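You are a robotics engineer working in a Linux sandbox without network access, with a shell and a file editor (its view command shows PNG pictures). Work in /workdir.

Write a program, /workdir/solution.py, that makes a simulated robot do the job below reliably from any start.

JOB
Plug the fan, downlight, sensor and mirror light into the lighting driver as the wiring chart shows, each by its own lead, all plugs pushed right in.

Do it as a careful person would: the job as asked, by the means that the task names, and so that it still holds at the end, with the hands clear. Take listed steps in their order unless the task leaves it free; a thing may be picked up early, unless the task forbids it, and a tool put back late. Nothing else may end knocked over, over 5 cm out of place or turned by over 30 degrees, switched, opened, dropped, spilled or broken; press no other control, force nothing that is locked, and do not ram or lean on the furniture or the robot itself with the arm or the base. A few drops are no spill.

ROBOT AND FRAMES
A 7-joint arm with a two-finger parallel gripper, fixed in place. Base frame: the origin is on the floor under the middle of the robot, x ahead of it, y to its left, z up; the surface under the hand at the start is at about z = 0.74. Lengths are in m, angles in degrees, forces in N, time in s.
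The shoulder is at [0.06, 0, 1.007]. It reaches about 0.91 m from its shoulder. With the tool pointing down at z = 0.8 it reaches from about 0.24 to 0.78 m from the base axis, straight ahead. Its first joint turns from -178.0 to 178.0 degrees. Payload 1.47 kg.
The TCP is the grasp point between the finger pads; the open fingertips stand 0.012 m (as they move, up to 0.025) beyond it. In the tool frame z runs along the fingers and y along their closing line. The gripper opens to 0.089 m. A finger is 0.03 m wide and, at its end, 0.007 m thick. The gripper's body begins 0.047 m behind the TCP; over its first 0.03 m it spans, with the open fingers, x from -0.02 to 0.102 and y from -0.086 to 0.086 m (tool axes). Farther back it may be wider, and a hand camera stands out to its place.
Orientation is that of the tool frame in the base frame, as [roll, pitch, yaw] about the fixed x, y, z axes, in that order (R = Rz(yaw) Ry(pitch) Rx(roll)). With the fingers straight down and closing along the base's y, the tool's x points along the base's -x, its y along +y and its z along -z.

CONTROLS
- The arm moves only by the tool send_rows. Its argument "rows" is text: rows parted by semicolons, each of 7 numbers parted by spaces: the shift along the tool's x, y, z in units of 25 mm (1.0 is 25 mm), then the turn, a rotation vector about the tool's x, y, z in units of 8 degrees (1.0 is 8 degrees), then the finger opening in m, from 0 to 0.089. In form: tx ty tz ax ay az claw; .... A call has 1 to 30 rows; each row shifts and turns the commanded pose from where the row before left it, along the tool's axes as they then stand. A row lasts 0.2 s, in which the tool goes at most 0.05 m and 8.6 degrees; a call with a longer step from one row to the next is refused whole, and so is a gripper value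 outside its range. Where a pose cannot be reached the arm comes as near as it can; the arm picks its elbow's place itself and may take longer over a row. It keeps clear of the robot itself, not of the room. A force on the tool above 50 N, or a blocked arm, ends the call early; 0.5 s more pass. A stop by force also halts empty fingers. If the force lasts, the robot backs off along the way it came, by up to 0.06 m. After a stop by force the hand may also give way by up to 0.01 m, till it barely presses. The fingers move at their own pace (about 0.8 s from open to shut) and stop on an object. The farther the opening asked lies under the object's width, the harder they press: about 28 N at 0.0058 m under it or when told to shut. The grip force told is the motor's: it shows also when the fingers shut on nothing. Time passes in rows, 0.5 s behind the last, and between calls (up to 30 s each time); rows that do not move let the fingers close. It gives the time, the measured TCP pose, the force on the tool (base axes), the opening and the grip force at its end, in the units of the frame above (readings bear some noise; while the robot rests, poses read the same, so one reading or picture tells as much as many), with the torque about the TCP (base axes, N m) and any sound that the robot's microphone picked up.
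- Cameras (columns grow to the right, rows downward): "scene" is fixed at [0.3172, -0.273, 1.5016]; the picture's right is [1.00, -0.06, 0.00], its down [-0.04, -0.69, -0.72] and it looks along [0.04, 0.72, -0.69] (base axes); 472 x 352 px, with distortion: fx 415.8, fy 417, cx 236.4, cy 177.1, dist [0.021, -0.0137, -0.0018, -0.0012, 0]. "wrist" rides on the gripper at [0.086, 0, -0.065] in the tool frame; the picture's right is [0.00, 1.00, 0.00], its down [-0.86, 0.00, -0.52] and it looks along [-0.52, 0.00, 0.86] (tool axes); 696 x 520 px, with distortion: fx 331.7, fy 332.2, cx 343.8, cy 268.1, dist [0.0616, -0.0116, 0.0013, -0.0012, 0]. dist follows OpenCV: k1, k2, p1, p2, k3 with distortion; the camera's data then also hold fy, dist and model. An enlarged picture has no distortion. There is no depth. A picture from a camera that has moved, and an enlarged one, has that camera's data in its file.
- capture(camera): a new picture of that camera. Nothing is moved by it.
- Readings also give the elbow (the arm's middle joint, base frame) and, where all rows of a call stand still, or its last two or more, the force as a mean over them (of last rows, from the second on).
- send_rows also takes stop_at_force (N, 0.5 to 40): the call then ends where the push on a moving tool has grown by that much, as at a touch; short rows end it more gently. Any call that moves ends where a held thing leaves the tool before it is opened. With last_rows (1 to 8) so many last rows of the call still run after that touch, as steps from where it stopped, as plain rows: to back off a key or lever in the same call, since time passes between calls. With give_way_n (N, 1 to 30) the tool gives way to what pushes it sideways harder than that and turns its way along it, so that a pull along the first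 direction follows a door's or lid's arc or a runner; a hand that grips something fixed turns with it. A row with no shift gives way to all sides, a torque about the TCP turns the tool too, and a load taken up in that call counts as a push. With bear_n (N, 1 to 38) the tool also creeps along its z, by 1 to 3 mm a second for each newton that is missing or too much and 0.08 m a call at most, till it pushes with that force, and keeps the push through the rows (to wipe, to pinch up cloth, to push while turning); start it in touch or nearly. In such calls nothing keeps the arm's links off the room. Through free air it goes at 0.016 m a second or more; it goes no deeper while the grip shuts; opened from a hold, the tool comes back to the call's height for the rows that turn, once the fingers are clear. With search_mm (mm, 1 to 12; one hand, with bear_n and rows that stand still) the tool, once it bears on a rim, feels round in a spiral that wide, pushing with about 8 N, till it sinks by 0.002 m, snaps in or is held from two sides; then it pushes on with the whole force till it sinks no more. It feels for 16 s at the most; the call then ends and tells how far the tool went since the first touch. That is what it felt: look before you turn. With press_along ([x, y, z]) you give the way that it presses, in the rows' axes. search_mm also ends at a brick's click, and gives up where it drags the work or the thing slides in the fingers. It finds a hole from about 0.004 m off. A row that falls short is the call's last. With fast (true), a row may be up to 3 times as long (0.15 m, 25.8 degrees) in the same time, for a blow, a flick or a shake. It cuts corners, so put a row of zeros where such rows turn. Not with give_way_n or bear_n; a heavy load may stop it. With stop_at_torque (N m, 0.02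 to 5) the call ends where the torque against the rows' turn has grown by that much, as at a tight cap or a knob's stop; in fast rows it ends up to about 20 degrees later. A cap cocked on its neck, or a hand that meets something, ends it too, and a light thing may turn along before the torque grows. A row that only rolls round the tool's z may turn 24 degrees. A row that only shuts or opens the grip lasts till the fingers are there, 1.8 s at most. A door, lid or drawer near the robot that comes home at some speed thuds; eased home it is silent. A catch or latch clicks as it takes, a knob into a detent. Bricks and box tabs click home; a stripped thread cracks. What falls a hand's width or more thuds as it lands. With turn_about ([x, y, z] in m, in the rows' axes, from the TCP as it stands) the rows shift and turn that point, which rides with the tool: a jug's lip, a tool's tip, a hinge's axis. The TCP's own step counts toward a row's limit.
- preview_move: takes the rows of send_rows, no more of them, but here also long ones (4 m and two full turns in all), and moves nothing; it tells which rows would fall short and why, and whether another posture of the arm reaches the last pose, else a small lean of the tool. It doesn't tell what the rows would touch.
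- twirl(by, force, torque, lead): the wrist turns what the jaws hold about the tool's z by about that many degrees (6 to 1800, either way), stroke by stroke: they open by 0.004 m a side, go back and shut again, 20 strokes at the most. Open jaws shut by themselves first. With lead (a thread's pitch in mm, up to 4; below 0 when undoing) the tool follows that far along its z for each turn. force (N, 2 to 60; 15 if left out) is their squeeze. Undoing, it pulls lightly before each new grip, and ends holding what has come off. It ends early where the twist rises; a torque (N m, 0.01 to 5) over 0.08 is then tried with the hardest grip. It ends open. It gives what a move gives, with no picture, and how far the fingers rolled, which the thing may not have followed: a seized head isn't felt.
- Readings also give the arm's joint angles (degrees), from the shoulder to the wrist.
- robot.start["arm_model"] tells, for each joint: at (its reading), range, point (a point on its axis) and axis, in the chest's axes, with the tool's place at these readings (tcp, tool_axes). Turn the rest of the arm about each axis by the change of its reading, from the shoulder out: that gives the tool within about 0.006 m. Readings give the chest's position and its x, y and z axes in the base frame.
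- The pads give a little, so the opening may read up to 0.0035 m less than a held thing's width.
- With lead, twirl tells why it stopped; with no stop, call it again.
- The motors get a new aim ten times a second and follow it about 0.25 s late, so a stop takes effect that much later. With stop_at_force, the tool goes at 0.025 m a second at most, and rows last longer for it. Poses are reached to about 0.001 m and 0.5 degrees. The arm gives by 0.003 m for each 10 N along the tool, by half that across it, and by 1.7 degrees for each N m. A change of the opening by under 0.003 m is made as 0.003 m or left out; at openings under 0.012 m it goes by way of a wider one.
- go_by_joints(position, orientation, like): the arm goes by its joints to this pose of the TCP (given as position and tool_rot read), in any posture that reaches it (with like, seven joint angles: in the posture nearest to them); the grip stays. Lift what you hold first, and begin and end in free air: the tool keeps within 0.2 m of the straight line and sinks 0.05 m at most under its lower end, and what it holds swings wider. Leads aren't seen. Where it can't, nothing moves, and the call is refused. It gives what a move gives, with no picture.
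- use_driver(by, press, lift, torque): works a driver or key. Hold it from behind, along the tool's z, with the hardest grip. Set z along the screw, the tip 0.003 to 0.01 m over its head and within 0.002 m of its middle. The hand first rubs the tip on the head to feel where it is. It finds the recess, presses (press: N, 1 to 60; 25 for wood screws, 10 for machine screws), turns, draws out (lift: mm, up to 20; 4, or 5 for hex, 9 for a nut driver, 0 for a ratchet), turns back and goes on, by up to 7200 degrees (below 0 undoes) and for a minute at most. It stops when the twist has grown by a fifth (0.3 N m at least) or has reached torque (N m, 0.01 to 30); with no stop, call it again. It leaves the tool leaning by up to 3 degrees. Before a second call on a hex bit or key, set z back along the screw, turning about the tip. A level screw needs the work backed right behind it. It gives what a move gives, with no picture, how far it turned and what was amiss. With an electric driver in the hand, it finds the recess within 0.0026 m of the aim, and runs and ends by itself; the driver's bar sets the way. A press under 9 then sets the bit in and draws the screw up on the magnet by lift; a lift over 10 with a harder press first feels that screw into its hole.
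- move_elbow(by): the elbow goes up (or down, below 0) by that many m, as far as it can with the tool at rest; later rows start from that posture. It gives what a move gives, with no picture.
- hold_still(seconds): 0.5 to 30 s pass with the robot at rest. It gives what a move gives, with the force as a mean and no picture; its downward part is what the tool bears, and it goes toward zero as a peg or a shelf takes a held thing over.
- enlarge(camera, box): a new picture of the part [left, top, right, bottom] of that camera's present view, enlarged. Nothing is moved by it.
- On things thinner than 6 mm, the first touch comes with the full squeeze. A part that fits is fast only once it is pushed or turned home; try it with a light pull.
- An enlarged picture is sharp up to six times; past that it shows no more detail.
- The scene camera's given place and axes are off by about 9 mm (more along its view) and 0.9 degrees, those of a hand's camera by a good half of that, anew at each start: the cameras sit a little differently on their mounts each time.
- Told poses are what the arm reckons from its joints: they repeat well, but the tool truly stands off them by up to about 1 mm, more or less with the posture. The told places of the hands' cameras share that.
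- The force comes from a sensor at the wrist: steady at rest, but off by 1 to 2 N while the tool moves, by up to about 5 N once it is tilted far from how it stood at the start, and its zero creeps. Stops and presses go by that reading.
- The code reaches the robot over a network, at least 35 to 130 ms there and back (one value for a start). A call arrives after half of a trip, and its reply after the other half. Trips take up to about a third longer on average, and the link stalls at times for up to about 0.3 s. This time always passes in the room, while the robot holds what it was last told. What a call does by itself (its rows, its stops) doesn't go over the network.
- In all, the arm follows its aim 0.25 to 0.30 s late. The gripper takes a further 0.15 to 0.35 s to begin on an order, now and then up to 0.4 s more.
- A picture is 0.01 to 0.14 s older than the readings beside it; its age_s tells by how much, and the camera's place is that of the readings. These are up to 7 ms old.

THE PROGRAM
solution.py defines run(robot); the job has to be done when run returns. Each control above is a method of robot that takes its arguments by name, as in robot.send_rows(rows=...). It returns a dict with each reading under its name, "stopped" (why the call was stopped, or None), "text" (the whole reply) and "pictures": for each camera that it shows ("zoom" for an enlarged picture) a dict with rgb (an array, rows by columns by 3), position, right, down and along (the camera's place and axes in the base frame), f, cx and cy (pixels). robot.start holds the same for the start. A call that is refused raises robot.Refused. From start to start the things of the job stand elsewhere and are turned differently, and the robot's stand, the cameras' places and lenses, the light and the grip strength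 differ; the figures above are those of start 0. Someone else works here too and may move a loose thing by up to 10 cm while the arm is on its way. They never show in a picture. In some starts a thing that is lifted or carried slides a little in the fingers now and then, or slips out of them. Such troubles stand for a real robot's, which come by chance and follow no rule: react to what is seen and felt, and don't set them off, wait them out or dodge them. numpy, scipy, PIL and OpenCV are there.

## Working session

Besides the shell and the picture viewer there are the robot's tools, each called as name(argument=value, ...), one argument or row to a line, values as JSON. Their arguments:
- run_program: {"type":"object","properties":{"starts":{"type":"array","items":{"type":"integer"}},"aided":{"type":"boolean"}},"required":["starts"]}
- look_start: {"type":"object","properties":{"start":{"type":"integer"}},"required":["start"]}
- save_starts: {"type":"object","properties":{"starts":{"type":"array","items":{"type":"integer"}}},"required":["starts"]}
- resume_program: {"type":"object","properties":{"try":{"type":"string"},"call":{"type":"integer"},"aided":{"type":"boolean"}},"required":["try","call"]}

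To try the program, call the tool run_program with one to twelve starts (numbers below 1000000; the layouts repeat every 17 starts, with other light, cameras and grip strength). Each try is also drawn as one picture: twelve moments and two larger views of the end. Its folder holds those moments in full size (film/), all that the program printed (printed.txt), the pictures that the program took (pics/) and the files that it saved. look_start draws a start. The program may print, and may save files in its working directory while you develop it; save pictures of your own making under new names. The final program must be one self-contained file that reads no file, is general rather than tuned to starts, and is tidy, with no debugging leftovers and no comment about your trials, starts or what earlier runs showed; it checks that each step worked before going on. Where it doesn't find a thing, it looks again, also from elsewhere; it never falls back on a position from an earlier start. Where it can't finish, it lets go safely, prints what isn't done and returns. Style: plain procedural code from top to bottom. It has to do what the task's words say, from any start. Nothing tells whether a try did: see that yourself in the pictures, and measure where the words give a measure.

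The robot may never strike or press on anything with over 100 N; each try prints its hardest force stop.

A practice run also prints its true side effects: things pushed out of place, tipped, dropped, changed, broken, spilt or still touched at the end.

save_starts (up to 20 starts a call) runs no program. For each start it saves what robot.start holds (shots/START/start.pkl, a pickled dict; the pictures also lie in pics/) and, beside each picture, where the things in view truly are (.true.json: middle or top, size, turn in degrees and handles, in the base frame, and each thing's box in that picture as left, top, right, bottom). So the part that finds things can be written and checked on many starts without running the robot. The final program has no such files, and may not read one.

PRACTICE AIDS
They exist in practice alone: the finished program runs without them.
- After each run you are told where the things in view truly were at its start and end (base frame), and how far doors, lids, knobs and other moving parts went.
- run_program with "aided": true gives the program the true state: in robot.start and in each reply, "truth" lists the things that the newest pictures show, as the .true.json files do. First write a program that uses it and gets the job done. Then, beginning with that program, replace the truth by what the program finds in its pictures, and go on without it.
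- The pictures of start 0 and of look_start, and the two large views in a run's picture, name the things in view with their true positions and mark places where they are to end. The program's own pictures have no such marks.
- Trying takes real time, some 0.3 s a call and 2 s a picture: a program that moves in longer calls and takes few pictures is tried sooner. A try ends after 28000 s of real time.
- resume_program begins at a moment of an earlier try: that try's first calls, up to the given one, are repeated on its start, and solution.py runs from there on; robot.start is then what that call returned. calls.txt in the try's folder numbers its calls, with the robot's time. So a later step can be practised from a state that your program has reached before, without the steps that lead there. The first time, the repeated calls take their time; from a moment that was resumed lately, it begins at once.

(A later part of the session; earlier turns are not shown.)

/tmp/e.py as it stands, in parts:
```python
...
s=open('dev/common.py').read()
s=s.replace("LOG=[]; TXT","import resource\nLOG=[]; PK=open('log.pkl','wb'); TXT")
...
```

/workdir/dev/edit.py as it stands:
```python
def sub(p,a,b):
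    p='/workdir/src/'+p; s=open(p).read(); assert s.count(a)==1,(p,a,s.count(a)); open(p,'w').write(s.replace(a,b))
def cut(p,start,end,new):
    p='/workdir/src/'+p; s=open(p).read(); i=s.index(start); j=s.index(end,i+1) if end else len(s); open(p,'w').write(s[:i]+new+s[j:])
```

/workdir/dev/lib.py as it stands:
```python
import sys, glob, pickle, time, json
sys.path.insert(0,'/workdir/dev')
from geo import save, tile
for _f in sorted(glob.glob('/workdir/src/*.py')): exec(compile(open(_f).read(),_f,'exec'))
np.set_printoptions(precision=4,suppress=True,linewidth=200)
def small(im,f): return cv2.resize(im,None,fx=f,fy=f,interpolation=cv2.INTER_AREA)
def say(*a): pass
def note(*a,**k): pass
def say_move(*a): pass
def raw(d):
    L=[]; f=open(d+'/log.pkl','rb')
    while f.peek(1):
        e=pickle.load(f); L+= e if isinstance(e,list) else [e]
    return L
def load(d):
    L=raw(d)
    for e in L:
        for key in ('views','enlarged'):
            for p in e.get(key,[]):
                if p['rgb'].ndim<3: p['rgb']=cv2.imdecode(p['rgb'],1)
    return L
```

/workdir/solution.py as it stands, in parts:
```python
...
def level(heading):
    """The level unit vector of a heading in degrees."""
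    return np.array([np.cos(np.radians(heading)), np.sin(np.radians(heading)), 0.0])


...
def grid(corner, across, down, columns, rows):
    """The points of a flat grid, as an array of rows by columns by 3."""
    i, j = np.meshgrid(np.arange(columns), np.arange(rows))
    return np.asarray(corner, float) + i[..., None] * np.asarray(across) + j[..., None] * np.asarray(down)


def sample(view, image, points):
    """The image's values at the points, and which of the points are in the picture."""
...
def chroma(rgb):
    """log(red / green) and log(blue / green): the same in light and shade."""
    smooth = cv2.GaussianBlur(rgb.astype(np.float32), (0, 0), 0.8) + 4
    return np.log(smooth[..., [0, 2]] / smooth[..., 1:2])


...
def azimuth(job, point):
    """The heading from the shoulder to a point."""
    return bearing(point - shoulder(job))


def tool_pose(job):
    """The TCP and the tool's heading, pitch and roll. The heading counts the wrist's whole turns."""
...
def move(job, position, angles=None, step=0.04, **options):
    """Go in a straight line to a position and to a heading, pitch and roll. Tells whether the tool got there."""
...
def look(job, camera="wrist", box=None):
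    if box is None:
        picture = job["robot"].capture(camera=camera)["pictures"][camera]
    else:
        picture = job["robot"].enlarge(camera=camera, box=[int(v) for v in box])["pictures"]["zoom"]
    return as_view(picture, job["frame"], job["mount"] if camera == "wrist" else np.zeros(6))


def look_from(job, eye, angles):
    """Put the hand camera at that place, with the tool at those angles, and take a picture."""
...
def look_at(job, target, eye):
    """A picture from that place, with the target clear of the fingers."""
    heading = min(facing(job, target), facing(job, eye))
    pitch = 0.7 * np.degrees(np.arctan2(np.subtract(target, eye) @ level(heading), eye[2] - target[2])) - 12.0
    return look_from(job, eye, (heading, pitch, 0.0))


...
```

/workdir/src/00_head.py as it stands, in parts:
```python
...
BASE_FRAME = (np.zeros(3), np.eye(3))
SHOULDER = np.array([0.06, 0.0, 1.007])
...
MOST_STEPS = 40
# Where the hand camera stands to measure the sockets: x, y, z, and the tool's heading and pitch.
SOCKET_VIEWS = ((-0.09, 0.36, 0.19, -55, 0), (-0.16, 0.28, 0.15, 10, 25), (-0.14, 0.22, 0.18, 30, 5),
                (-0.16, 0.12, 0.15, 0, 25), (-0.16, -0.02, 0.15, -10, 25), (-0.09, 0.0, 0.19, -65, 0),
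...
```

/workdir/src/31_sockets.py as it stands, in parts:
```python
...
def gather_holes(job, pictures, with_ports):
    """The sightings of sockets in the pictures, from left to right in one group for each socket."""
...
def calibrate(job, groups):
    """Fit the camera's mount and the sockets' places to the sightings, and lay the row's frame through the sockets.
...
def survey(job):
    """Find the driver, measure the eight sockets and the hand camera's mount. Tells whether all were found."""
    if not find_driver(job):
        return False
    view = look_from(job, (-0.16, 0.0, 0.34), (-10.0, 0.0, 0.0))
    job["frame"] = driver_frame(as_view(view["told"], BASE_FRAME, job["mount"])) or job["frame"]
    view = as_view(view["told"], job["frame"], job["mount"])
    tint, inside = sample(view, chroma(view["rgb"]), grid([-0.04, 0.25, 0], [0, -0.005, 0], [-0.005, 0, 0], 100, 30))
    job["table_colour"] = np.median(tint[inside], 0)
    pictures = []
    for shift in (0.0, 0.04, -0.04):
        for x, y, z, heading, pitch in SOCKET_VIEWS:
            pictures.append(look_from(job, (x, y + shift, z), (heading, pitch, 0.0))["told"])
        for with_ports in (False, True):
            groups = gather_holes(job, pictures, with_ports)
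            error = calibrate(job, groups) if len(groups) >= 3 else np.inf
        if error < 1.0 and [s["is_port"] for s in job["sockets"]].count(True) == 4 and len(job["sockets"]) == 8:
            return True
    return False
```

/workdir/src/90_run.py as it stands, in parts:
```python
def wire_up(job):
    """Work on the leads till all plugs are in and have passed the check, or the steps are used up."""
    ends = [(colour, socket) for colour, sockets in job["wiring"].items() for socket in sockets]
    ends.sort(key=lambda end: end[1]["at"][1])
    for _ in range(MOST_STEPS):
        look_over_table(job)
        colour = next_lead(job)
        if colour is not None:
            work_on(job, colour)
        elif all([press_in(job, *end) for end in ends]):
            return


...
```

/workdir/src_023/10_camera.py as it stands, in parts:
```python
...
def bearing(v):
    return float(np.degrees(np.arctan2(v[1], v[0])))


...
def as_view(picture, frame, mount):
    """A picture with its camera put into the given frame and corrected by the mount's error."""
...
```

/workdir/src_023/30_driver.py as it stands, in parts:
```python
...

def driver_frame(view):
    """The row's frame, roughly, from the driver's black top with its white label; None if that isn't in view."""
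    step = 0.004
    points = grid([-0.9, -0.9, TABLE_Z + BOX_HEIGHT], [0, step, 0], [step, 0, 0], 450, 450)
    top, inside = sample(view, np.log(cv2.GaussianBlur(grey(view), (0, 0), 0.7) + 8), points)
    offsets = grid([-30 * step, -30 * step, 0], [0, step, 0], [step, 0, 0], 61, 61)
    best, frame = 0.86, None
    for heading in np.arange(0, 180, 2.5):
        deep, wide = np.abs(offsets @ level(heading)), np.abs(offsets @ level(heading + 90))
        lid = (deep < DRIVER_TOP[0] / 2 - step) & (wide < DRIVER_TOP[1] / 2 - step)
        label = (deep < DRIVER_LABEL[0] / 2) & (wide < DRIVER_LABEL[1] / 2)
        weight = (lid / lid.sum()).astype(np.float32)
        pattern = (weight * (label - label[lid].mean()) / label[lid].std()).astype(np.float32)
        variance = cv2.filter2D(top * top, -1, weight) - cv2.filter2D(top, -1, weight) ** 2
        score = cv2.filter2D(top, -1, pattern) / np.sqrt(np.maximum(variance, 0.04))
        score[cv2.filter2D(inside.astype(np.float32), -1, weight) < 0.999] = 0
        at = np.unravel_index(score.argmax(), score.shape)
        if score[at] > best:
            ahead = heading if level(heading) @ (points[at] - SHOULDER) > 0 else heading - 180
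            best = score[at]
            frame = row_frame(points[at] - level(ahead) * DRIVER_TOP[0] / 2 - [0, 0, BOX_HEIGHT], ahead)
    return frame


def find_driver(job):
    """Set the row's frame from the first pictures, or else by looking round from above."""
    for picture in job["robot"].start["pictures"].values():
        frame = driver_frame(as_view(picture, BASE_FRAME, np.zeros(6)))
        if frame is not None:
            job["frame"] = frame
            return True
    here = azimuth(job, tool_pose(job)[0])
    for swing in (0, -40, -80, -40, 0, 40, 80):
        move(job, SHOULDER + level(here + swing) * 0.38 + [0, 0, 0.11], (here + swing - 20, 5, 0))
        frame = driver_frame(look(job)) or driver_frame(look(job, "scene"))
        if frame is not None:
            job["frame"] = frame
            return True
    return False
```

run_program(
  starts=[204,205,206,207,208,209,210,211,212,214,219,220],
)

```text
start 204: the program ran to its end; ended at 847 s after 524 calls; force stops 0; side effects: none; picture: runs/025_start204/film.png
truly, at the start (base frame, m): blue lead middle [0.559, 0.226, 0.743]; blue plug middle [0.434, 0.294, 0.747], turned 177.0 degrees; blue plug middle [0.454, 0.333, 0.747], turned 139.0 degrees; yellow lead middle [0.211, 0.477, 0.743]; yellow plug middle [0.24, 0.332, 0.747], turned 179.0 degrees; yellow plug middle [0.282, 0.347, 0.747], turned 30.0 degrees; red lead middle [0.235, 0.563, 0.744]; red plug middle [0.328, 0.456, 0.747], turned -19.0 degrees; red plug middle [0.362, 0.483, 0.747], turned 146.0 degrees; green lead middle [0.507, 0.123, 0.743]; green plug middle [0.382, 0.202, 0.747], turned -71.0 degrees; green plug middle [0.411, 0.235, 0.747], turned -122.0 degrees
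truly, at the end (base frame, m): blue lead middle [0.197, 0.47, 0.754]; blue plug middle [0.275, 0.587, 0.776], turned 64.0 degrees; blue plug middle [0.354, 0.508, 0.776], turned 56.0 degrees; yellow lead middle [0.363, 0.307, 0.753]; yellow plug middle [0.53, 0.332, 0.776], turned -128.0 degrees; yellow plug middle [0.386, 0.476, 0.775], turned -128.0 degrees; red lead middle [0.219, 0.485, 0.755]; red plug middle [0.419, 0.443, 0.776], turned -149.0 degrees; red plug middle [0.173, 0.689, 0.775], turned -138.0 degrees; green lead middle [0.45, 0.227, 0.755]; green plug middle [0.451, 0.411, 0.776], turned 44.0 degrees; green plug middle [0.632, 0.23, 0.776], turned 22.0 degrees
All eight plugs are in, as the chart shows.

start 205: the program ran to its end; ended at 1037 s after 683 calls; force stops 0; side effects: none; picture: runs/025_start205/film.png
truly, at the start (base frame, m): blue lead middle [0.485, 0.33, 0.743]; blue plug middle [0.347, 0.382, 0.747], turned 15.0 degrees; blue plug middle [0.369, 0.42, 0.747], turned -8.0 degrees; yellow lead middle [0.023, 0.495, 0.74]; yellow plug middle [0.157, 0.434, 0.747], turned -85.0 degrees; yellow plug middle [0.169, 0.476, 0.747], turned -112.0 degrees; red lead middle [0.205, 0.636, 0.743]; red plug middle [0.261, 0.512, 0.747], turned 28.0 degrees; red plug middle [0.304, 0.522, 0.747], turned 120.0 degrees; green lead middle [0.433, 0.27, 0.743]; green plug middle [0.289, 0.302, 0.747], turned -51.0 degrees; green plug middle [0.305, 0.343, 0.747], turned -102.0 degrees
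truly, at the end (base frame, m): blue lead middle [0.241, 0.431, 0.753]; blue plug middle [0.275, 0.587, 0.776], turned 134.0 degrees; blue plug middle [0.354, 0.508, 0.776], turned 45.0 degrees; yellow lead middle [0.349, 0.326, 0.752]; yellow plug middle [0.53, 0.332, 0.775], turned -131.0 degrees; yellow plug middle [0.387, 0.476, 0.776], turned -135.0 degrees; red lead middle [0.222, 0.485, 0.755]; red plug middle [0.419, 0.443, 0.776], turned -162.0 degrees; red plug middle [0.173, 0.689, 0.776], turned -104.0 degrees; green lead middle [0.516, 0.272, 0.752]; green plug middle [0.452, 0.41, 0.775], turned 54.0 degrees; green plug middle [0.633, 0.229, 0.776], turned 20.0 degrees; wiring chart middle [0.606, 0.631, 0.873], turned -51.0 degrees
All eight plugs are in, as the chart shows.

start 206: the program ran to its end; ended at 866 s after 518 calls; force stops 0; side effects: none; picture: runs/025_start206/film.png
truly, at the start (base frame, m): blue lead middle [0.475, 0.29, 0.743]; blue plug middle [0.349, 0.351, 0.747], turned -31.0 degrees; blue plug middle [0.364, 0.392, 0.747], turned 142.0 degrees; yellow lead middle [-0.082, 0.573, 0.743]; yellow plug middle [0.05, 0.509, 0.747], turned -110.0 degrees; yellow plug middle [0.064, 0.551, 0.747], turned -112.0 degrees; red lead middle [0.147, 0.549, 0.743]; red plug middle [0.248, 0.442, 0.747], turned 57.0 degrees; red plug middle [0.275, 0.476, 0.747], turned 90.0 degrees; green lead middle [0.298, 0.356, 0.743]; green plug middle [0.152, 0.378, 0.747], turned -47.0 degrees; green plug middle [0.165, 0.42, 0.747], turned -96.0 degrees
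truly, at the end (base frame, m): blue lead middle [0.092, 0.502, 0.755]; blue plug middle [0.169, 0.622, 0.776], turned 74.0 degrees; blue plug middle [0.248, 0.544, 0.776], turned 72.0 degrees; yellow lead middle [0.253, 0.346, 0.754]; yellow plug middle [0.424, 0.368, 0.776], turned -138.0 degrees; yellow plug middle [0.28, 0.511, 0.776], turned -117.0 degrees; red lead middle [0.11, 0.524, 0.754]; red plug middle [0.067, 0.725, 0.776], turned -147.0 degrees; green lead middle [0.409, 0.289, 0.757]; wiring chart middle [0.447, 0.753, 0.873], turned -56.0 degrees
All eight plugs are in, as the chart shows.

start 207: the program ran to its end; ended at 956 s after 564 calls; force stops 0; side effects: none; picture: runs/025_start207/film.png
truly, at the start (base frame, m): blue lead middle [0.519, 0.256, 0.743]; blue plug middle [0.41, 0.327, 0.747], turned -115.0 degrees; blue plug middle [0.42, 0.37, 0.747], turned 90.0 degrees; yellow lead middle [0.202, 0.402, 0.743]; yellow plug middle [0.29, 0.281, 0.747], turned -165.0 degrees; yellow plug middle [0.318, 0.315, 0.747], turned -118.0 degrees; red lead middle [0.211, 0.473, 0.743]; red plug middle [0.31, 0.376, 0.747], turned -46.0 degrees; red plug middle [0.347, 0.4, 0.747], turned 141.0 degrees; green lead middle [0.446, 0.078, 0.743]; green plug middle [0.354, 0.193, 0.747], turned -90.0 degrees; green plug middle [0.392, 0.215, 0.747], turned -141.0 degrees
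truly, at the end (base frame, m): blue lead middle [0.191, 0.427, 0.764]; blue plug middle [0.275, 0.516, 0.776], turned 40.0 degrees; blue plug middle [0.354, 0.438, 0.776], turned 53.0 degrees; yellow lead middle [0.356, 0.244, 0.754]; yellow plug middle [0.386, 0.405, 0.776], turned -100.0 degrees; red lead middle [0.218, 0.418, 0.755]; red plug middle [0.419, 0.373, 0.776], turned -128.0 degrees; red plug middle [0.173, 0.618, 0.775], turned -130.0 degrees; green lead middle [0.45, 0.157, 0.755]; green plug middle [0.451, 0.34, 0.776], turned 48.0 degrees; wiring chart middle [0.577, 0.66, 0.873], turned -41.0 degrees
All eight plugs are in, as the chart shows.

start 208: the program ran to its end; ended at 1273 s after 821 calls; force stops 0; side effects: none; picture: runs/025_start208/film.png
truly, at the start (base frame, m): blue lead middle [0.603, 0.293, 0.744]; blue plug middle [0.496, 0.387, 0.747], turned 133.0 degrees; blue plug middle [0.525, 0.419, 0.747], turned 152.0 degrees; yellow lead middle [0.181, 0.583, 0.744]; yellow plug middle [0.22, 0.441, 0.747], turned 75.0 degrees; yellow plug middle [0.258, 0.459, 0.747], turned -65.0 degrees; red lead middle [0.174, 0.55, 0.744]; red plug middle [0.302, 0.48, 0.747], turned 160.0 degrees; red plug middle [0.32, 0.52, 0.747], turned -15.0 degrees; green lead middle [0.564, 0.25, 0.743]; green plug middle [0.437, 0.325, 0.747], turned -71.0 degrees; green plug middle [0.465, 0.359, 0.747], turned -122.0 degrees
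truly, at the end (base frame, m): blue lead middle [0.208, 0.629, 0.758]; blue plug middle [0.275, 0.657, 0.776], turned 54.0 degrees; blue plug middle [0.354, 0.579, 0.776], turned 69.0 degrees; yellow lead middle [0.364, 0.43, 0.755]; yellow plug middle [0.529, 0.403, 0.776], turned 157.0 degrees; yellow plug middle [0.386, 0.546, 0.776], turned -15.0 degrees; red lead middle [0.231, 0.58, 0.762]; red plug middle [0.173, 0.76, 0.775], turned 135.0 degrees; red plug middle [0.418, 0.514, 0.775], turned -136.0 degrees; green plug middle [0.633, 0.3, 0.775], turned 42.0 degrees; wiring chart middle [0.638, 0.669, 0.873], turned -64.0 degrees
All eight plugs are in, as the chart shows.

start 209: the program ran to its end; ended at 975 s after 707 calls; force stops 0; side effects: none; picture: runs/025_start209/film.png
truly, at the start (base frame, m): blue lead middle [0.48, -0.071, 0.743]; blue plug middle [0.411, 0.051, 0.747], turned 166.0 degrees; blue plug middle [0.447, 0.075, 0.747], turned 108.0 degrees; yellow lead middle [0.304, 0.372, 0.743]; yellow plug middle [0.338, 0.229, 0.747], turned -158.0 degrees; yellow plug middle [0.379, 0.245, 0.747], turned 68.0 degrees; red lead middle [0.468, 0.292, 0.743]; red plug middle [0.455, 0.151, 0.747], turned 60.0 degrees; red plug middle [0.499, 0.146, 0.747], turned 90.0 degrees; green lead middle [0.379, -0.011, 0.743]; green plug middle [0.338, 0.13, 0.747], turned -113.0 degrees; green plug middle [0.382, 0.136, 0.747], turned -163.0 degrees
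truly, at the end (base frame, m): blue lead middle [0.371, 0.24, 0.754]; blue plug middle [0.51, 0.27, 0.776], turned 5.0 degrees; blue plug middle [0.51, 0.159, 0.776], turned -6.0 degrees; yellow lead middle [0.373, 0.01, 0.753]; yellow plug middle [0.51, -0.09, 0.775], turned -173.0 degrees; yellow plug middle [0.51, 0.113, 0.775], turned -176.0 degrees; red lead middle [0.398, 0.236, 0.755]; red plug middle [0.51, 0.067, 0.775], turned -177.0 degrees; red plug middle [0.51, 0.415, 0.776], turned -173.0 degrees; green lead middle [0.38, -0.108, 0.753]; green plug middle [0.51, 0.021, 0.776], turned -3.0 degrees; green plug middle [0.51, -0.235, 0.775], turned -4.0 degrees
All eight plugs are in, as the chart shows.

start 210: the program ran to its end; ended at 1077 s after 640 calls; force stops 0; side effects: none; picture: runs/025_start210/film.png
truly, at the start (base frame, m): blue lead middle [0.508, 0.307, 0.743]; blue plug middle [0.391, 0.396, 0.747], turned -2.0 degrees; blue plug middle [0.422, 0.426, 0.747], turned -25.0 degrees; yellow lead middle [0.204, 0.512, 0.743]; yellow plug middle [0.283, 0.388, 0.747], turned -130.0 degrees; yellow plug middle [0.316, 0.417, 0.747], turned 63.0 degrees; red lead middle [0.251, 0.665, 0.743]; red plug middle [0.309, 0.544, 0.747], turned 24.0 degrees; red plug middle [0.352, 0.553, 0.747], turned 122.0 degrees; green lead middle [0.509, 0.141, 0.743]; green plug middle [0.41, 0.251, 0.747], turned -87.0 degrees; green plug middle [0.447, 0.275, 0.747], turned -137.0 degrees
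truly, at the end (base frame, m): blue lead middle [0.243, 0.489, 0.755]; blue plug middle [0.311, 0.622, 0.776], turned 65.0 degrees; blue plug middle [0.389, 0.544, 0.776], turned -162.0 degrees; yellow lead middle [0.398, 0.343, 0.753]; yellow plug middle [0.565, 0.368, 0.776], turned 61.0 degrees; yellow plug middle [0.422, 0.511, 0.776], turned -107.0 degrees; red lead middle [0.258, 0.521, 0.756]; red plug middle [0.454, 0.479, 0.776], turned 140.0 degrees; red plug middle [0.208, 0.725, 0.776], turned -100.0 degrees; green lead middle [0.486, 0.263, 0.755]; green plug middle [0.487, 0.446, 0.776], turned 29.0 degrees; green plug middle [0.668, 0.265, 0.776], turned 51.0 degrees; wiring chart middle [0.635, 0.701, 0.873], turned -32.0 degrees
All eight plugs are in, as the chart shows.

start 211: the program ran to its end; ended at 952 s after 545 calls; force stops 0; side effects: none; picture: runs/025_start211/film.png
truly, at the start (base frame, m): blue lead middle [0.427, 0.327, 0.743]; blue plug middle [0.342, 0.446, 0.747], turned 14.0 degrees; blue plug middle [0.38, 0.467, 0.747], turned 95.0 degrees; yellow lead middle [0.133, 0.482, 0.743]; yellow plug middle [0.242, 0.383, 0.747], turned -141.0 degrees; yellow plug middle [0.266, 0.42, 0.747], turned -132.0 degrees; red lead middle [0.199, 0.616, 0.743]; red plug middle [0.297, 0.507, 0.747], turned 47.0 degrees; red plug middle [0.325, 0.541, 0.747], turned 84.0 degrees; green lead middle [0.453, 0.183, 0.743]; green plug middle [0.355, 0.294, 0.747], turned 169.0 degrees; green plug middle [0.39, 0.314, 0.747], turned -76.0 degrees
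truly, at the end (base frame, m): blue lead middle [0.22, 0.512, 0.755]; blue plug middle [0.275, 0.657, 0.776], turned 166.0 degrees; blue plug middle [0.354, 0.579, 0.776], turned 24.0 degrees; yellow lead middle [0.363, 0.377, 0.754]; yellow plug middle [0.53, 0.403, 0.776], turned 167.0 degrees; yellow plug middle [0.386, 0.546, 0.776], turned -155.0 degrees; red lead middle [0.217, 0.558, 0.755]; red plug middle [0.419, 0.514, 0.776], turned -165.0 degrees; red plug middle [0.173, 0.76, 0.776], turned -80.0 degrees; green lead middle [0.45, 0.298, 0.756]; green plug middle [0.451, 0.481, 0.776], turned 34.0 degrees; green plug middle [0.633, 0.301, 0.776], turned 5.0 degrees; wiring chart middle [0.598, 0.694, 0.873], turned -43.0 degrees
All eight plugs are in, as the chart shows.

start 212: the program ran to its end; ended at 1263 s after 771 calls; force stops 0; side effects: none; picture: runs/025_start212/film.png
truly, at the start (base frame, m): blue lead middle [0.577, 0.145, 0.743]; blue plug middle [0.479, 0.253, 0.747], turned -30.0 degrees; blue plug middle [0.512, 0.279, 0.747], turned 116.0 degrees; yellow lead middle [0.166, 0.446, 0.745]; yellow plug middle [0.243, 0.314, 0.747], turned 95.0 degrees; yellow plug middle [0.259, 0.344, 0.747], turned -64.0 degrees; red lead middle [0.223, 0.437, 0.743]; red plug middle [0.343, 0.356, 0.747], turned 154.0 degrees; red plug middle [0.364, 0.392, 0.747], turned 126.0 degrees; green lead middle [0.546, 0.122, 0.744]; green plug middle [0.416, 0.185, 0.747], turned -49.0 degrees; green plug middle [0.436, 0.222, 0.747], turned -78.0 degrees
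truly, at the end (base frame, m): blue lead middle [0.24, 0.426, 0.755]; blue plug middle [0.31, 0.551, 0.775], turned 35.0 degrees; blue plug middle [0.389, 0.473, 0.776], turned 62.0 degrees; yellow lead middle [0.396, 0.274, 0.752]; yellow plug middle [0.565, 0.297, 0.775], turned -134.0 degrees; yellow plug middle [0.422, 0.44, 0.776], turned -128.0 degrees; red lead middle [0.252, 0.451, 0.755]; red plug middle [0.454, 0.408, 0.776], turned -135.0 degrees; red plug middle [0.208, 0.654, 0.776], turned -134.0 degrees; green lead middle [0.486, 0.191, 0.754]; green plug middle [0.487, 0.375, 0.775], turned 37.0 degrees; green plug middle [0.668, 0.194, 0.776], turned 18.0 degrees; wiring chart middle [0.537, 0.688, 0.873], turned -50.0 degrees
The arm keeps its posture: it found no way there; nothing moved
All eight plugs are in, as the chart shows.

start 214: the program ran to its end; ended at 83 s after 59 calls; force stops 0; side effects: none; picture: runs/025_start214/film.png
truly, at the start (base frame, m): blue lead middle [0.526, 0.252, 0.743]; blue plug middle [0.405, 0.314, 0.747], turned -121.0 degrees; blue plug middle [0.417, 0.356, 0.747], turned 139.0 degrees; yellow lead middle [0.02, 0.475, 0.743]; yellow plug middle [0.125, 0.373, 0.747], turned -117.0 degrees; yellow plug middle [0.151, 0.408, 0.747], turned 76.0 degrees; red lead middle [0.184, 0.544, 0.743]; red plug middle [0.25, 0.412, 0.747], turned 32.0 degrees; red plug middle [0.286, 0.437, 0.747], turned 68.0 degrees; green lead middle [0.334, 0.194, 0.743]; green plug middle [0.278, 0.33, 0.747], turned -90.0 degrees; green plug middle [0.321, 0.34, 0.747], turned -157.0 degrees; wiring chart middle [0.535, 0.62, 0.873], turned -39.0 degrees
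truly, at the end (base frame, m): blue lead middle [0.526, 0.252, 0.743]; blue plug middle [0.405, 0.314, 0.747], turned -121.0 degrees; blue plug middle [0.417, 0.356, 0.747], turned 139.0 degrees; yellow lead middle [0.02, 0.475, 0.743]; yellow plug middle [0.125, 0.373, 0.747], turned -117.0 degrees; yellow plug middle [0.151, 0.408, 0.747], turned 76.0 degrees; red lead middle [0.184, 0.544, 0.743]; red plug middle [0.25, 0.412, 0.747], turned 32.0 degrees; red plug middle [0.286, 0.437, 0.747], turned 68.0 degrees; green lead middle [0.334, 0.194, 0.743]; green plug middle [0.278, 0.33, 0.747], turned -90.0 degrees; green plug middle [0.321, 0.34, 0.747], turned -157.0 degrees
The driver and the eight sockets weren't found.
Not done: nothing is plugged in.

start 219: the program ran to its end; ended at 972 s after 563 calls; force stops 0; side effects: none; picture: runs/025_start219/film.png
truly, at the start (base frame, m): blue lead middle [0.612, 0.224, 0.743]; blue plug middle [0.489, 0.305, 0.747], turned 2.0 degrees; blue plug middle [0.519, 0.338, 0.747], turned -21.0 degrees; yellow lead middle [0.124, 0.579, 0.743]; yellow plug middle [0.172, 0.428, 0.747], turned 124.0 degrees; yellow plug middle [0.197, 0.467, 0.747], turned -62.0 degrees; red lead middle [0.211, 0.572, 0.743]; red plug middle [0.289, 0.448, 0.747], turned -102.0 degrees; red plug middle [0.322, 0.476, 0.747], turned 102.0 degrees; green lead middle [0.384, 0.226, 0.743]; green plug middle [0.314, 0.356, 0.747], turned -100.0 degrees; green plug middle [0.356, 0.371, 0.747], turned -151.0 degrees
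truly, at the end (base frame, m): blue lead middle [0.209, 0.452, 0.754]; blue plug middle [0.275, 0.587, 0.776], turned 54.0 degrees; blue plug middle [0.354, 0.508, 0.775], turned 50.0 degrees; yellow lead middle [0.355, 0.315, 0.753]; yellow plug middle [0.53, 0.332, 0.776], turned -131.0 degrees; yellow plug middle [0.386, 0.476, 0.776], turned 141.0 degrees; red lead middle [0.218, 0.487, 0.756]; red plug middle [0.419, 0.443, 0.776], turned -129.0 degrees; red plug middle [0.173, 0.689, 0.776], turned -129.0 degrees; green lead middle [0.45, 0.227, 0.755]; green plug middle [0.451, 0.411, 0.776], turned 39.0 degrees; green plug middle [0.633, 0.23, 0.776], turned 23.0 degrees; wiring chart middle [0.618, 0.595, 0.873], turned -51.0 degrees
All eight plugs are in, as the chart shows.

start 220: the program ran to its end; ended at 1007 s after 660 calls; force stops 0; side effects: none; picture: runs/025_start220/film.png
truly, at the start (base frame, m): blue lead middle [0.45, -0.13, 0.745]; blue plug middle [0.473, 0.015, 0.747], turned -67.0 degrees; blue plug middle [0.514, 0.003, 0.747], turned 4.0 degrees; yellow lead middle [0.426, 0.231, 0.745]; yellow plug middle [0.388, 0.092, 0.747], turned 56.0 degrees; yellow plug middle [0.431, 0.086, 0.747], turned 30.0 degrees; red lead middle [0.401, 0.325, 0.743]; red plug middle [0.441, 0.184, 0.747], turned -9.0 degrees; red plug middle [0.481, 0.202, 0.747], turned 113.0 degrees; green lead middle [0.421, -0.132, 0.744]; green plug middle [0.312, -0.032, 0.747], turned -91.0 degrees; green plug middle [0.348, -0.004, 0.747], turned -139.0 degrees; wiring chart middle [0.802, 0.155, 0.873], turned -89.0 degrees
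truly, at the end (base frame, m): blue lead middle [0.367, 0.209, 0.754]; blue plug middle [0.51, 0.27, 0.776], turned -6.0 degrees; blue plug middle [0.51, 0.159, 0.776], turned -7.0 degrees; yellow lead middle [0.373, 0.017, 0.754]; yellow plug middle [0.51, -0.09, 0.776], turned -173.0 degrees; yellow plug middle [0.51, 0.113, 0.775], turned -166.0 degrees; red lead middle [0.398, 0.241, 0.755]; red plug middle [0.51, 0.067, 0.776], turned 174.0 degrees; red plug middle [0.51, 0.415, 0.776], turned -148.0 degrees; green lead middle [0.445, -0.129, 0.766]; green plug middle [0.51, 0.021, 0.776], turned -20.0 degrees; green plug middle [0.51, -0.235, 0.776], turned -17.0 degrees; wiring chart middle [0.802, 0.155, 0.873], turned -89.0 degrees
All eight plugs are in, as the chart shows.
```

```bash
cd /workdir && cp -r src src_025 && ls runs/025_start214/pics | head -8; ls runs/025_start214/pics | wc -l; cat runs/025_start214/pics/001_wrist.json 2>/dev/null | head -c 700; awk '{print $4}' runs/025_start214/calls.txt | uniq -c | head -20; ls dev
```

```text
000_scene.json
000_scene.png
000_wrist.json
000_wrist.png
003_wrist.json
003_wrist.png
006_wrist.json
006_wrist.png
60
      1 send_rows
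      1 capture
      1 send_rows
      1 capture
      1 send_rows
      1 capture
      1 send_rows
      1 capture
      1 send_rows
      1 capture
      1 send_rows
      1 capture
      1 send_rows
      1 capture
      1 send_rows
      1 capture
      1 send_rows
      1 capture
      1 send_rows
      1 capture
J.pkl
ba0.py
build.sh
col0.py
common.py
edit.py
final.py
geo.py
head.py
lib.py
maps.py
maps2.py
odd.sh
plug0.py
probe_block.py
run_collect.py
run_naive.py
run_r1.py
run_reach.py
run_survey.py
steps.py
t_bright.py
t_chart.py
t_close.py
t_close2.py
t_cross.py
t_driver.py
t_geo.py
t_ghost.py
t_hand.py
t_hover.py
t_layouts.py
t_mask.py
t_nose.py
t_plan.py
t_replay.py
t_room.py
t_scene.py
t_seat.py
t_share.py
x5.pkl
x_creep.py
x_lift.py
x_slide.py
x_var.py
```

View /workdir/runs/025_start214/film.png

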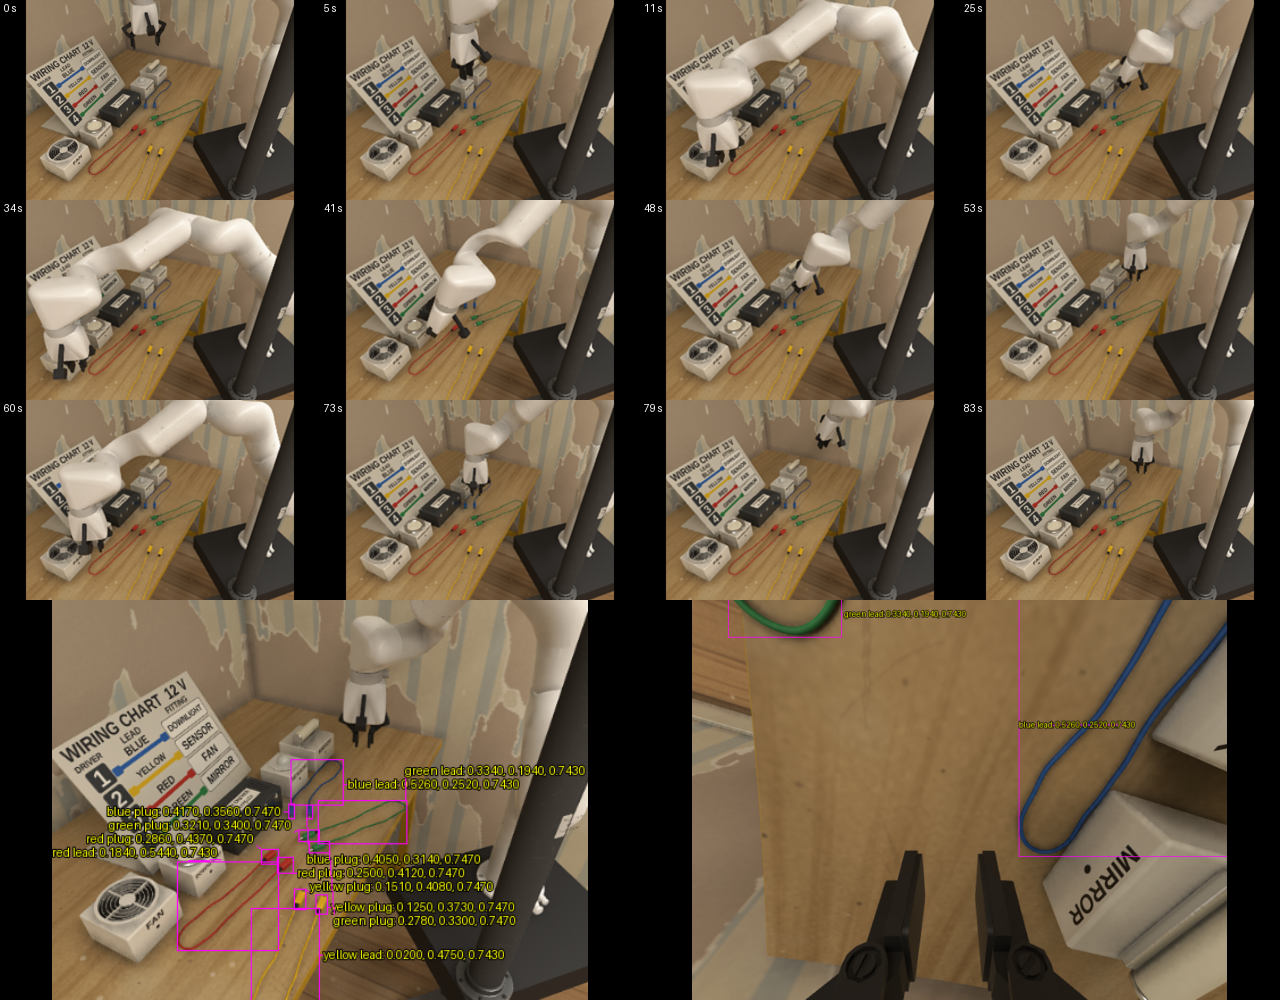

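```bash
cd /workdir && cat > dev/t_survey.py <<'E'
exec(open('/workdir/dev/lib.py').read())
def pics(d):
    out=[]
    for f in sorted(glob.glob(d+'/pics/*_wrist.png')+glob.glob(d+'/pics/000_scene.png')):
        j=json.load(open(f[:-4]+'.json')); j['rgb']=cv2.imread(f)[...,::-1].copy(); j['name']=f.split('/')[-1]; out.append(j)
    return out
if __name__=='__main__':
    P=pics(sys.argv[1]); print({k:v for k,v in P[2].items() if k!='rgb'})
    job={'mount':np.zeros(6),'sockets':[]}
    for p in P[:3]:
        fr=driver_frame(as_view(p,BASE_FRAME,np.zeros(6))); print(p['name'],fr and (fr[0],bearing(fr[1][:,0])))
        if fr: job['frame']=fr
    for n in (9,18,27):
        for wp in (False,True):
            groups=gather_holes(job,P[3:3+n],wp)
            print(n,wp,[(len(g),sum(s['is_port'] for s in g),np.round(np.median([s['at'] for s in g],0)[:2]*1000).tolist()) for g in groups])
            err=calibrate(job,groups) if len(groups)>=3 else np.inf
            print('   ',err,job['mount'],job['frame'][0],bearing(job['frame'][1][:,0]))
E
python3 dev/t_survey.py runs/025_start214
```

```text
{'position': [0.206, 0.3277, 1.0799], 'right': [-0.5345, 0.8452, -0.0034], 'down': [0.7225, 0.4591, 0.5169], 'along': [0.4385, 0.2739, -0.856], 'f': 331.7, 'cx': 343.8, 'cy': 268.1, 'fy': 332.2, 'dist': [0.0616, -0.0116, 0.0013, -0.0012, 0], 'model': 'radial', 'age_s': 0.046, 'name': '003_wrist.png'}
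000_scene.png (array([0.325 , 0.4359, 0.74  ]), 42.5)
000_wrist.png (array([0.3824, 0.4344, 0.74  ]), 45.00000000000001)
003_wrist.png None
9 False [(3, 0, [3.0, 324.0]), (4, 0, [2.0, 176.0]), (4, 0, [1.0, -182.0]), (3, 0, [-0.0, -329.0])]
    0.1493056564333699 [ 0.0017 -0.0028  0.0014  0.0025 -0.008   0.0067] [0.38   0.432  0.7409] 44.994010629195664
9 True [(3, 0, [-0.0, 328.0]), (4, 0, [0.0, 183.0]), (3, 3, [0.0, 72.0]), (3, 3, [0.0, 25.0]), (4, 4, [0.0, -21.0]), (3, 3, [0.0, -67.0]), (4, 0, [0.0, -177.0]), (3, 0, [0.0, -323.0])]
    0.15178141747847462 [ 0.001  -0.003   0.0014  0.0037 -0.0094  0.0055] [0.3782 0.4336 0.7411] 45.00281273771874
18 False [(6, 0, [0.0, 325.0]), (6, 0, [-0.0, 180.0]), (9, 0, [-0.0, -180.0]), (6, 0, [-0.0, -325.0])]
    0.15214373758203692 [ 0.0017 -0.0031  0.0018  0.0027 -0.0087  0.0065] [0.3784 0.4337 0.7406] 44.9966930565811
18 True [(6, 0, [-0.0, 326.0]), (6, 0, [0.0, 181.0]), (6, 6, [0.0, 69.0]), (7, 7, [0.0, 23.0]), (7, 7, [0.0, -23.0]), (5, 5, [0.0, -69.0]), (9, 0, [-0.0, -180.0]), (6, 0, [0.0, -325.0])]
    0.12842313308948405 [ 0.0012 -0.0033  0.0018  0.0031 -0.0096  0.0058] [0.3782 0.4339 0.7406] 45.002892156442726
27 False [(10, 0, [-0.0, 325.0]), (10, 0, [0.0, 180.0]), (11, 0, [-0.0, -180.0]), (9, 0, [-0.0, -325.0])]
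    0.15417782954114045 [ 0.002  -0.0035  0.0023  0.0021 -0.0092  0.0067] [0.3784 0.4341 0.7399] 45.029244215415346
27 True [(10, 0, [-0.0, 326.0]), (10, 0, [0.0, 181.0]), (8, 8, [0.0, 70.0]), (10, 10, [0.0, 24.0]), (10, 10, [0.0, -22.0]), (9, 9, [0.0, -68.0]), (11, 0, [0.0, -180.0]), (9, 0, [0.0, -325.0])]
    0.1636358675973213 [ 0.0017 -0.0037  0.0024  0.0026 -0.0099  0.0063] [0.378  0.4345 0.7398] 45.03335588190047
```

```bash
cd /workdir && python3 - <<'E'
import cv2,numpy as np
a=cv2.imread('runs/025_start214/pics/000_scene.png'); b=cv2.imread('runs/025_start214/pics/000_wrist.png'); c=cv2.imread('runs/025_start214/pics/003_wrist.png')
a=cv2.resize(a,(696,520))
cv2.imwrite('view/a.png',np.vstack([np.hstack([a,b]),np.hstack([c,c*0])]))
E
cat runs/025_start214/pics/000_scene.json; cat dev/t_driver.py
```

```text
{"position": [-0.3854, 0.5331, 1.3911], "right": [-0.3104, -0.9506, 0.0], "down": [-0.5932, 0.1937, -0.7814], "along": [0.7428, -0.2425, -0.624], "f": 383.8, "cx": 236.4, "cy": 177.1, "fy": 384.9, "dist": [0.021, -0.0137, -0.0018, -0.0012, 0], "model": "radial", "age_s": 0.054}import sys; sys.path.insert(0,'dev')
import geo, pickle, time, numpy as np, cv2
from scipy import ndimage
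from scipy.spatial.transform import Rotation
exec(open('src/10_camera.py').read())
BOX_HEIGHT=0.07; TABLE_Z=0.74; DRIVER_TOP=(0.095,0.185); DRIVER_LABEL=(0.041,0.100); SHOULDER=np.array([0.06,0,1.007])
def find_driver(view):
    """The middle and heading of the driver's front, from its black top with the white label."""
    step = 0.004
    points = grid([-0.9, -0.9, TABLE_Z + BOX_HEIGHT], [0, step, 0], [step, 0, 0], 450, 450)
    top, inside = sample(view, np.log(cv2.GaussianBlur(grey(view), (0, 0), 0.7) + 8), points)
    offsets = grid([-30 * step, -30 * step, 0], [0, step, 0], [step, 0, 0], 61, 61)
    inside = inside.astype(np.float32)
    best = (0.0, None, None)
    for heading in np.arange(0, 180, 3):
        deep, wide = np.abs(offsets @ level(heading)), np.abs(offsets @ level(heading + 90))
        lid = (deep < DRIVER_TOP[0] / 2 - step) & (wide < DRIVER_TOP[1] / 2 - step)
        label = (deep < DRIVER_LABEL[0] / 2) & (wide < DRIVER_LABEL[1] / 2)
        weight = (lid / lid.sum()).astype(np.float32)
        shape = (weight * (label - label[lid].mean()) / label[lid].std()).astype(np.float32)
        mean = cv2.filter2D(top, -1, weight)
        spread = np.sqrt(np.maximum(cv2.filter2D(top * top, -1, weight) - mean ** 2, 0.2 ** 2))
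        score = cv2.filter2D(top, -1, shape) / spread * (cv2.filter2D(inside, -1, weight) > 0.999)
        at = np.unravel_index(score.argmax(), score.shape)
        if score[at] > best[0]:
            best = (score[at], points[at], heading)
    return best
frame=(np.zeros(3),np.eye(3))
for i in range(34):
    s=pickle.load(open(f'shots/{i}/start.pkl','rb')); o=f'{i:2d} '
    for c in ('scene','wrist'):
        t=time.time(); b=find_driver(as_view(s['pictures'][c],frame,np.zeros(6))); o+=f'{b[0]:.2f} {b[1][:2].round(3)} {b[2]} | '
    print(o,round(time.time()-t,1),s['position'],s['pictures']['wrist']['f'])
```

View /workdir/view/a.png

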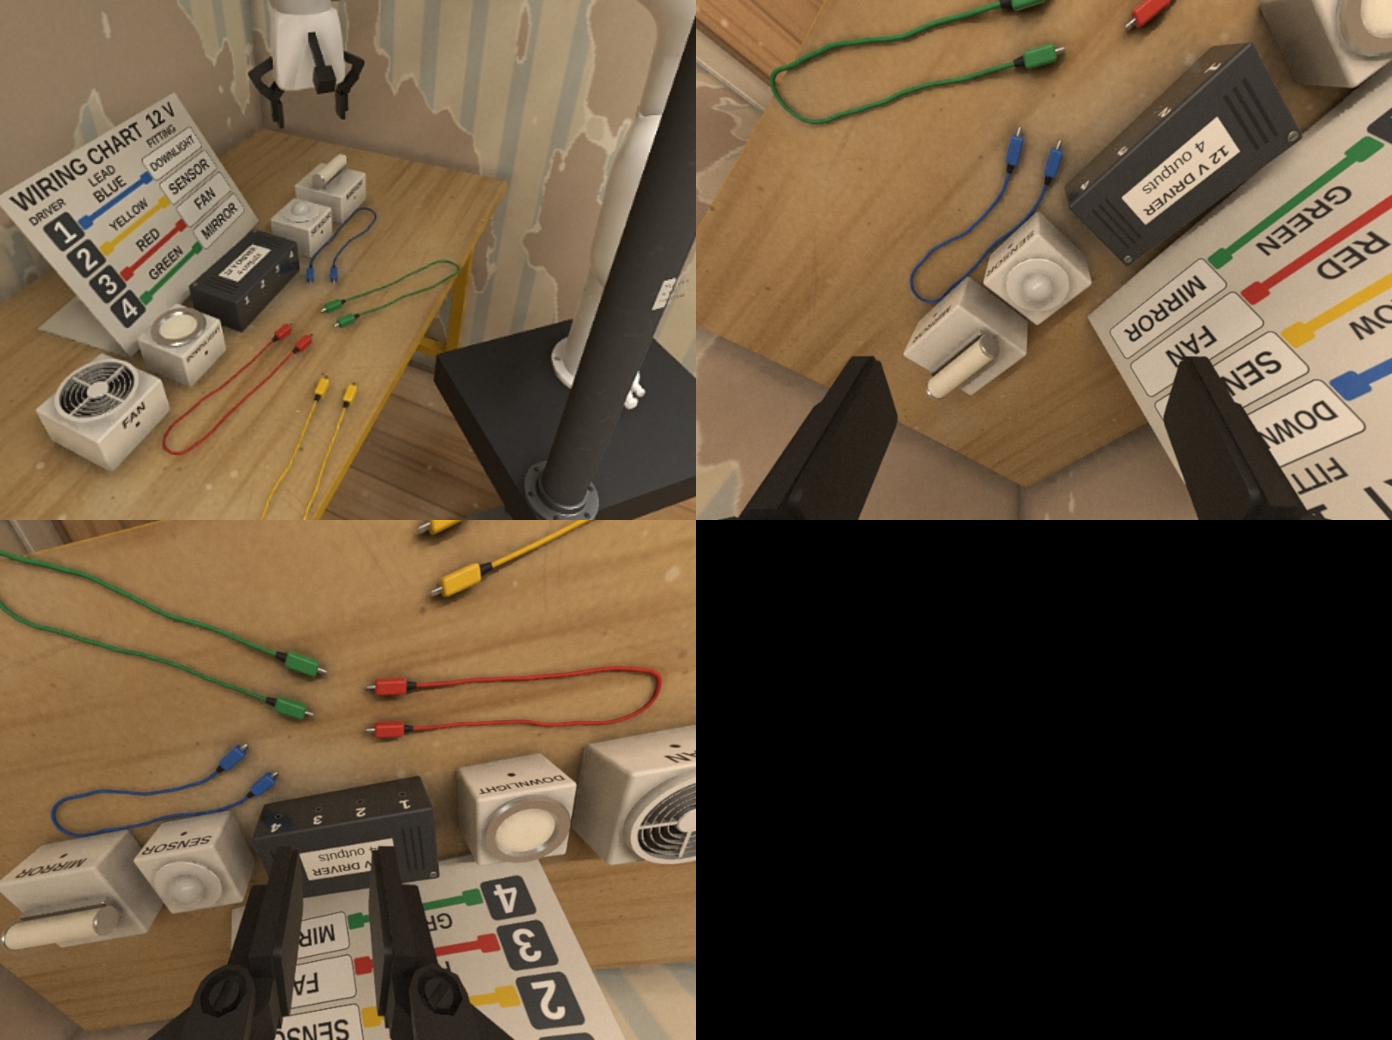

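```bash
cd /workdir && python3 - <<'E'
exec(open('dev/edit.py').read())
f='30_driver.py'
sub(f,'''def driver_frame(view):
    """The row's frame, roughly, from the driver's black top with its white label; None if that isn't in view."""
    step = 0.004
''','''def driver_frame(picture):
    """The row's frame, roughly, from the driver's black top with its white label; None if that isn't in view."""
    view, step = as_view(picture, BASE_FRAME, np.zeros(6)), 0.004
''')
cut(f,'def find_driver(job):',None,'''def confirm_driver(job, picture):
    """If the picture shows the driver, go and look at it from above.

    If it is really there, note the row's frame and the table's colour. Tells whether it was."""
    job["frame"] = driver_frame(picture) or BASE_FRAME
    if job["frame"] is BASE_FRAME:
        return False
    for x, y, z, heading, pitch in DRIVER_VIEWS:
        picture = look_from(job, (x, y, z), (heading, pitch, 0.0))["told"]
        frame = driver_frame(picture)
        if frame is not None:
            view = as_view(picture, frame, job["mount"])
            table = grid([-0.04, 0.25, 0], [0, -0.005, 0], [-0.005, 0, 0], 100, 30)
            tint, inside = sample(view, chroma(view["rgb"]), table)
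            job["frame"], job["table_colour"] = frame, np.median(tint[inside], 0)
            return True
    job["frame"] = BASE_FRAME
    return False


def find_driver(job):
    """Find the driver in the first pictures, or else by looking round from above. Tells whether it was found."""
    cameras, here = ("wrist", "scene"), azimuth(job, tool_pose(job)[0])
    if any(confirm_driver(job, job["robot"].start["pictures"][camera]) for camera in cameras):
        return True
    for swing in (0, -40, -80, -40, 0, 40, 80):
        move(job, SHOULDER + level(here + swing) * 0.38 + [0, 0, 0.11], (here + swing - 20, 5, 0))
        if any(confirm_driver(job, look(job, camera)["told"]) for camera in cameras):
            return True
    return False
''')
cut('31_sockets.py','    view = look_from(job, (-0.16, 0.0, 0.34)','    pictures = []\n    for shift','')
sub('00_head.py','''# Where the hand camera stands to measure the sockets: x, y, z, and the tool's heading and pitch.
''','''# Where the hand camera stands to see the driver and the sockets: x, y, z, and the tool's heading and pitch.
DRIVER_VIEWS = ((-0.14, 0.0, 0.34, -10, 6), (-0.14, 0.08, 0.34, -20, 15), (-0.20, -0.08, 0.36, -10, 15))
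''')
sub('90_run.py','''            wire_up(job)
    except''','''            wire_up(job)
            look_at(job, np.zeros(3), np.array([-0.22, 0.0, 0.42]))         # ends with the hand well clear
    except''')
E
python3 dev/final.py; sed -n '/^def survey/,/^def letter/p' solution.py; grep -v "^[0-9]* [0-9.]* s [a-z_]*$" runs/025_start208/calls.txt | head -5 | cut -c1-200; ls runs/025_start208 runs/025_start208/pics | head -20
```

```text
unused globals {'run'}
1404 lines; 0 over 120
def survey(job):
    """Find the driver, measure the eight sockets and the hand camera's mount. Tells whether all were found."""
    if not find_driver(job):
        return False
    pictures = []
    for shift in (0.0, 0.04, -0.04):
        for x, y, z, heading, pitch in SOCKET_VIEWS:
            pictures.append(look_from(job, (x, y + shift, z), (heading, pitch, 0.0))["told"])
        for with_ports in (False, True):
            groups = gather_holes(job, pictures, with_ports)
            error = calibrate(job, groups) if len(groups) >= 3 else np.inf
        if error < 1.0 and [s["is_port"] for s in job["sockets"]].count(True) == 4 and len(job["sockets"]) == 8:
            return True
    return False


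# ---------------------------------------------------------------- the wiring chart

def lettering(patch, dark):
runs/025_start208:
calls.txt
film
film.png
pics
printed.txt
solution.py

runs/025_start208/pics:
000_scene.json
000_scene.png
000_wrist.json
000_wrist.png
003_wrist.json
003_wrist.png
007_wrist.json
007_wrist.png
009_wrist.json
009_wrist.png
012_wrist.json
```

save_starts(
  starts=[300,301,302,303,304,305,306,307,308,309,310,311,312,313,314,315,316,317,318,319],
)

```text
shots/300: start.pkl, pics/000_scene.true.json, pics/000_wrist.true.json
shots/301: start.pkl, pics/000_scene.true.json, pics/000_wrist.true.json
shots/302: start.pkl, pics/000_scene.true.json, pics/000_wrist.true.json
shots/303: start.pkl, pics/000_scene.true.json, pics/000_wrist.true.json
shots/304: start.pkl, pics/000_scene.true.json, pics/000_wrist.true.json
shots/305: start.pkl, pics/000_scene.true.json, pics/000_wrist.true.json
shots/306: start.pkl, pics/000_scene.true.json, pics/000_wrist.true.json
shots/307: start.pkl, pics/000_scene.true.json, pics/000_wrist.true.json
shots/308: start.pkl, pics/000_scene.true.json, pics/000_wrist.true.json
shots/309: start.pkl, pics/000_scene.true.json, pics/000_wrist.true.json
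shots/310: start.pkl, pics/000_scene.true.json, pics/000_wrist.true.json
shots/311: start.pkl, pics/000_scene.true.json, pics/000_wrist.true.json
shots/312: start.pkl, pics/000_scene.true.json, pics/000_wrist.true.json
shots/313: start.pkl, pics/000_scene.true.json, pics/000_wrist.true.json
shots/314: start.pkl, pics/000_scene.true.json, pics/000_wrist.true.json
shots/315: start.pkl, pics/000_scene.true.json, pics/000_wrist.true.json
shots/316: start.pkl, pics/000_scene.true.json, pics/000_wrist.true.json
shots/317: start.pkl, pics/000_scene.true.json, pics/000_wrist.true.json
shots/318: start.pkl, pics/000_scene.true.json, pics/000_wrist.true.json
shots/319: start.pkl, pics/000_scene.true.json, pics/000_wrist.true.json
```

save_starts(
  starts=[320,321,322,323,324,325,326,327,328,329,330,331,332,333,334,335,336,337,338,339],
)

```text
shots/320: start.pkl, pics/000_scene.true.json, pics/000_wrist.true.json
shots/321: start.pkl, pics/000_scene.true.json, pics/000_wrist.true.json
shots/322: start.pkl, pics/000_scene.true.json, pics/000_wrist.true.json
shots/323: start.pkl, pics/000_scene.true.json, pics/000_wrist.true.json
shots/324: start.pkl, pics/000_scene.true.json, pics/000_wrist.true.json
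shots/325: start.pkl, pics/000_scene.true.json, pics/000_wrist.true.json
shots/326: start.pkl, pics/000_scene.true.json, pics/000_wrist.true.json
shots/327: start.pkl, pics/000_scene.true.json, pics/000_wrist.true.json
shots/328: start.pkl, pics/000_scene.true.json, pics/000_wrist.true.json
shots/329: start.pkl, pics/000_scene.true.json, pics/000_wrist.true.json
shots/330: start.pkl, pics/000_scene.true.json, pics/000_wrist.true.json
shots/331: start.pkl, pics/000_scene.true.json, pics/000_wrist.true.json
shots/332: start.pkl, pics/000_scene.true.json, pics/000_wrist.true.json
shots/333: start.pkl, pics/000_scene.true.json, pics/000_wrist.true.json
shots/334: start.pkl, pics/000_scene.true.json, pics/000_wrist.true.json
shots/335: start.pkl, pics/000_scene.true.json, pics/000_wrist.true.json
shots/336: start.pkl, pics/000_scene.true.json, pics/000_wrist.true.json
shots/337: start.pkl, pics/000_scene.true.json, pics/000_wrist.true.json
shots/338: start.pkl, pics/000_scene.true.json, pics/000_wrist.true.json
shots/339: start.pkl, pics/000_scene.true.json, pics/000_wrist.true.json
```

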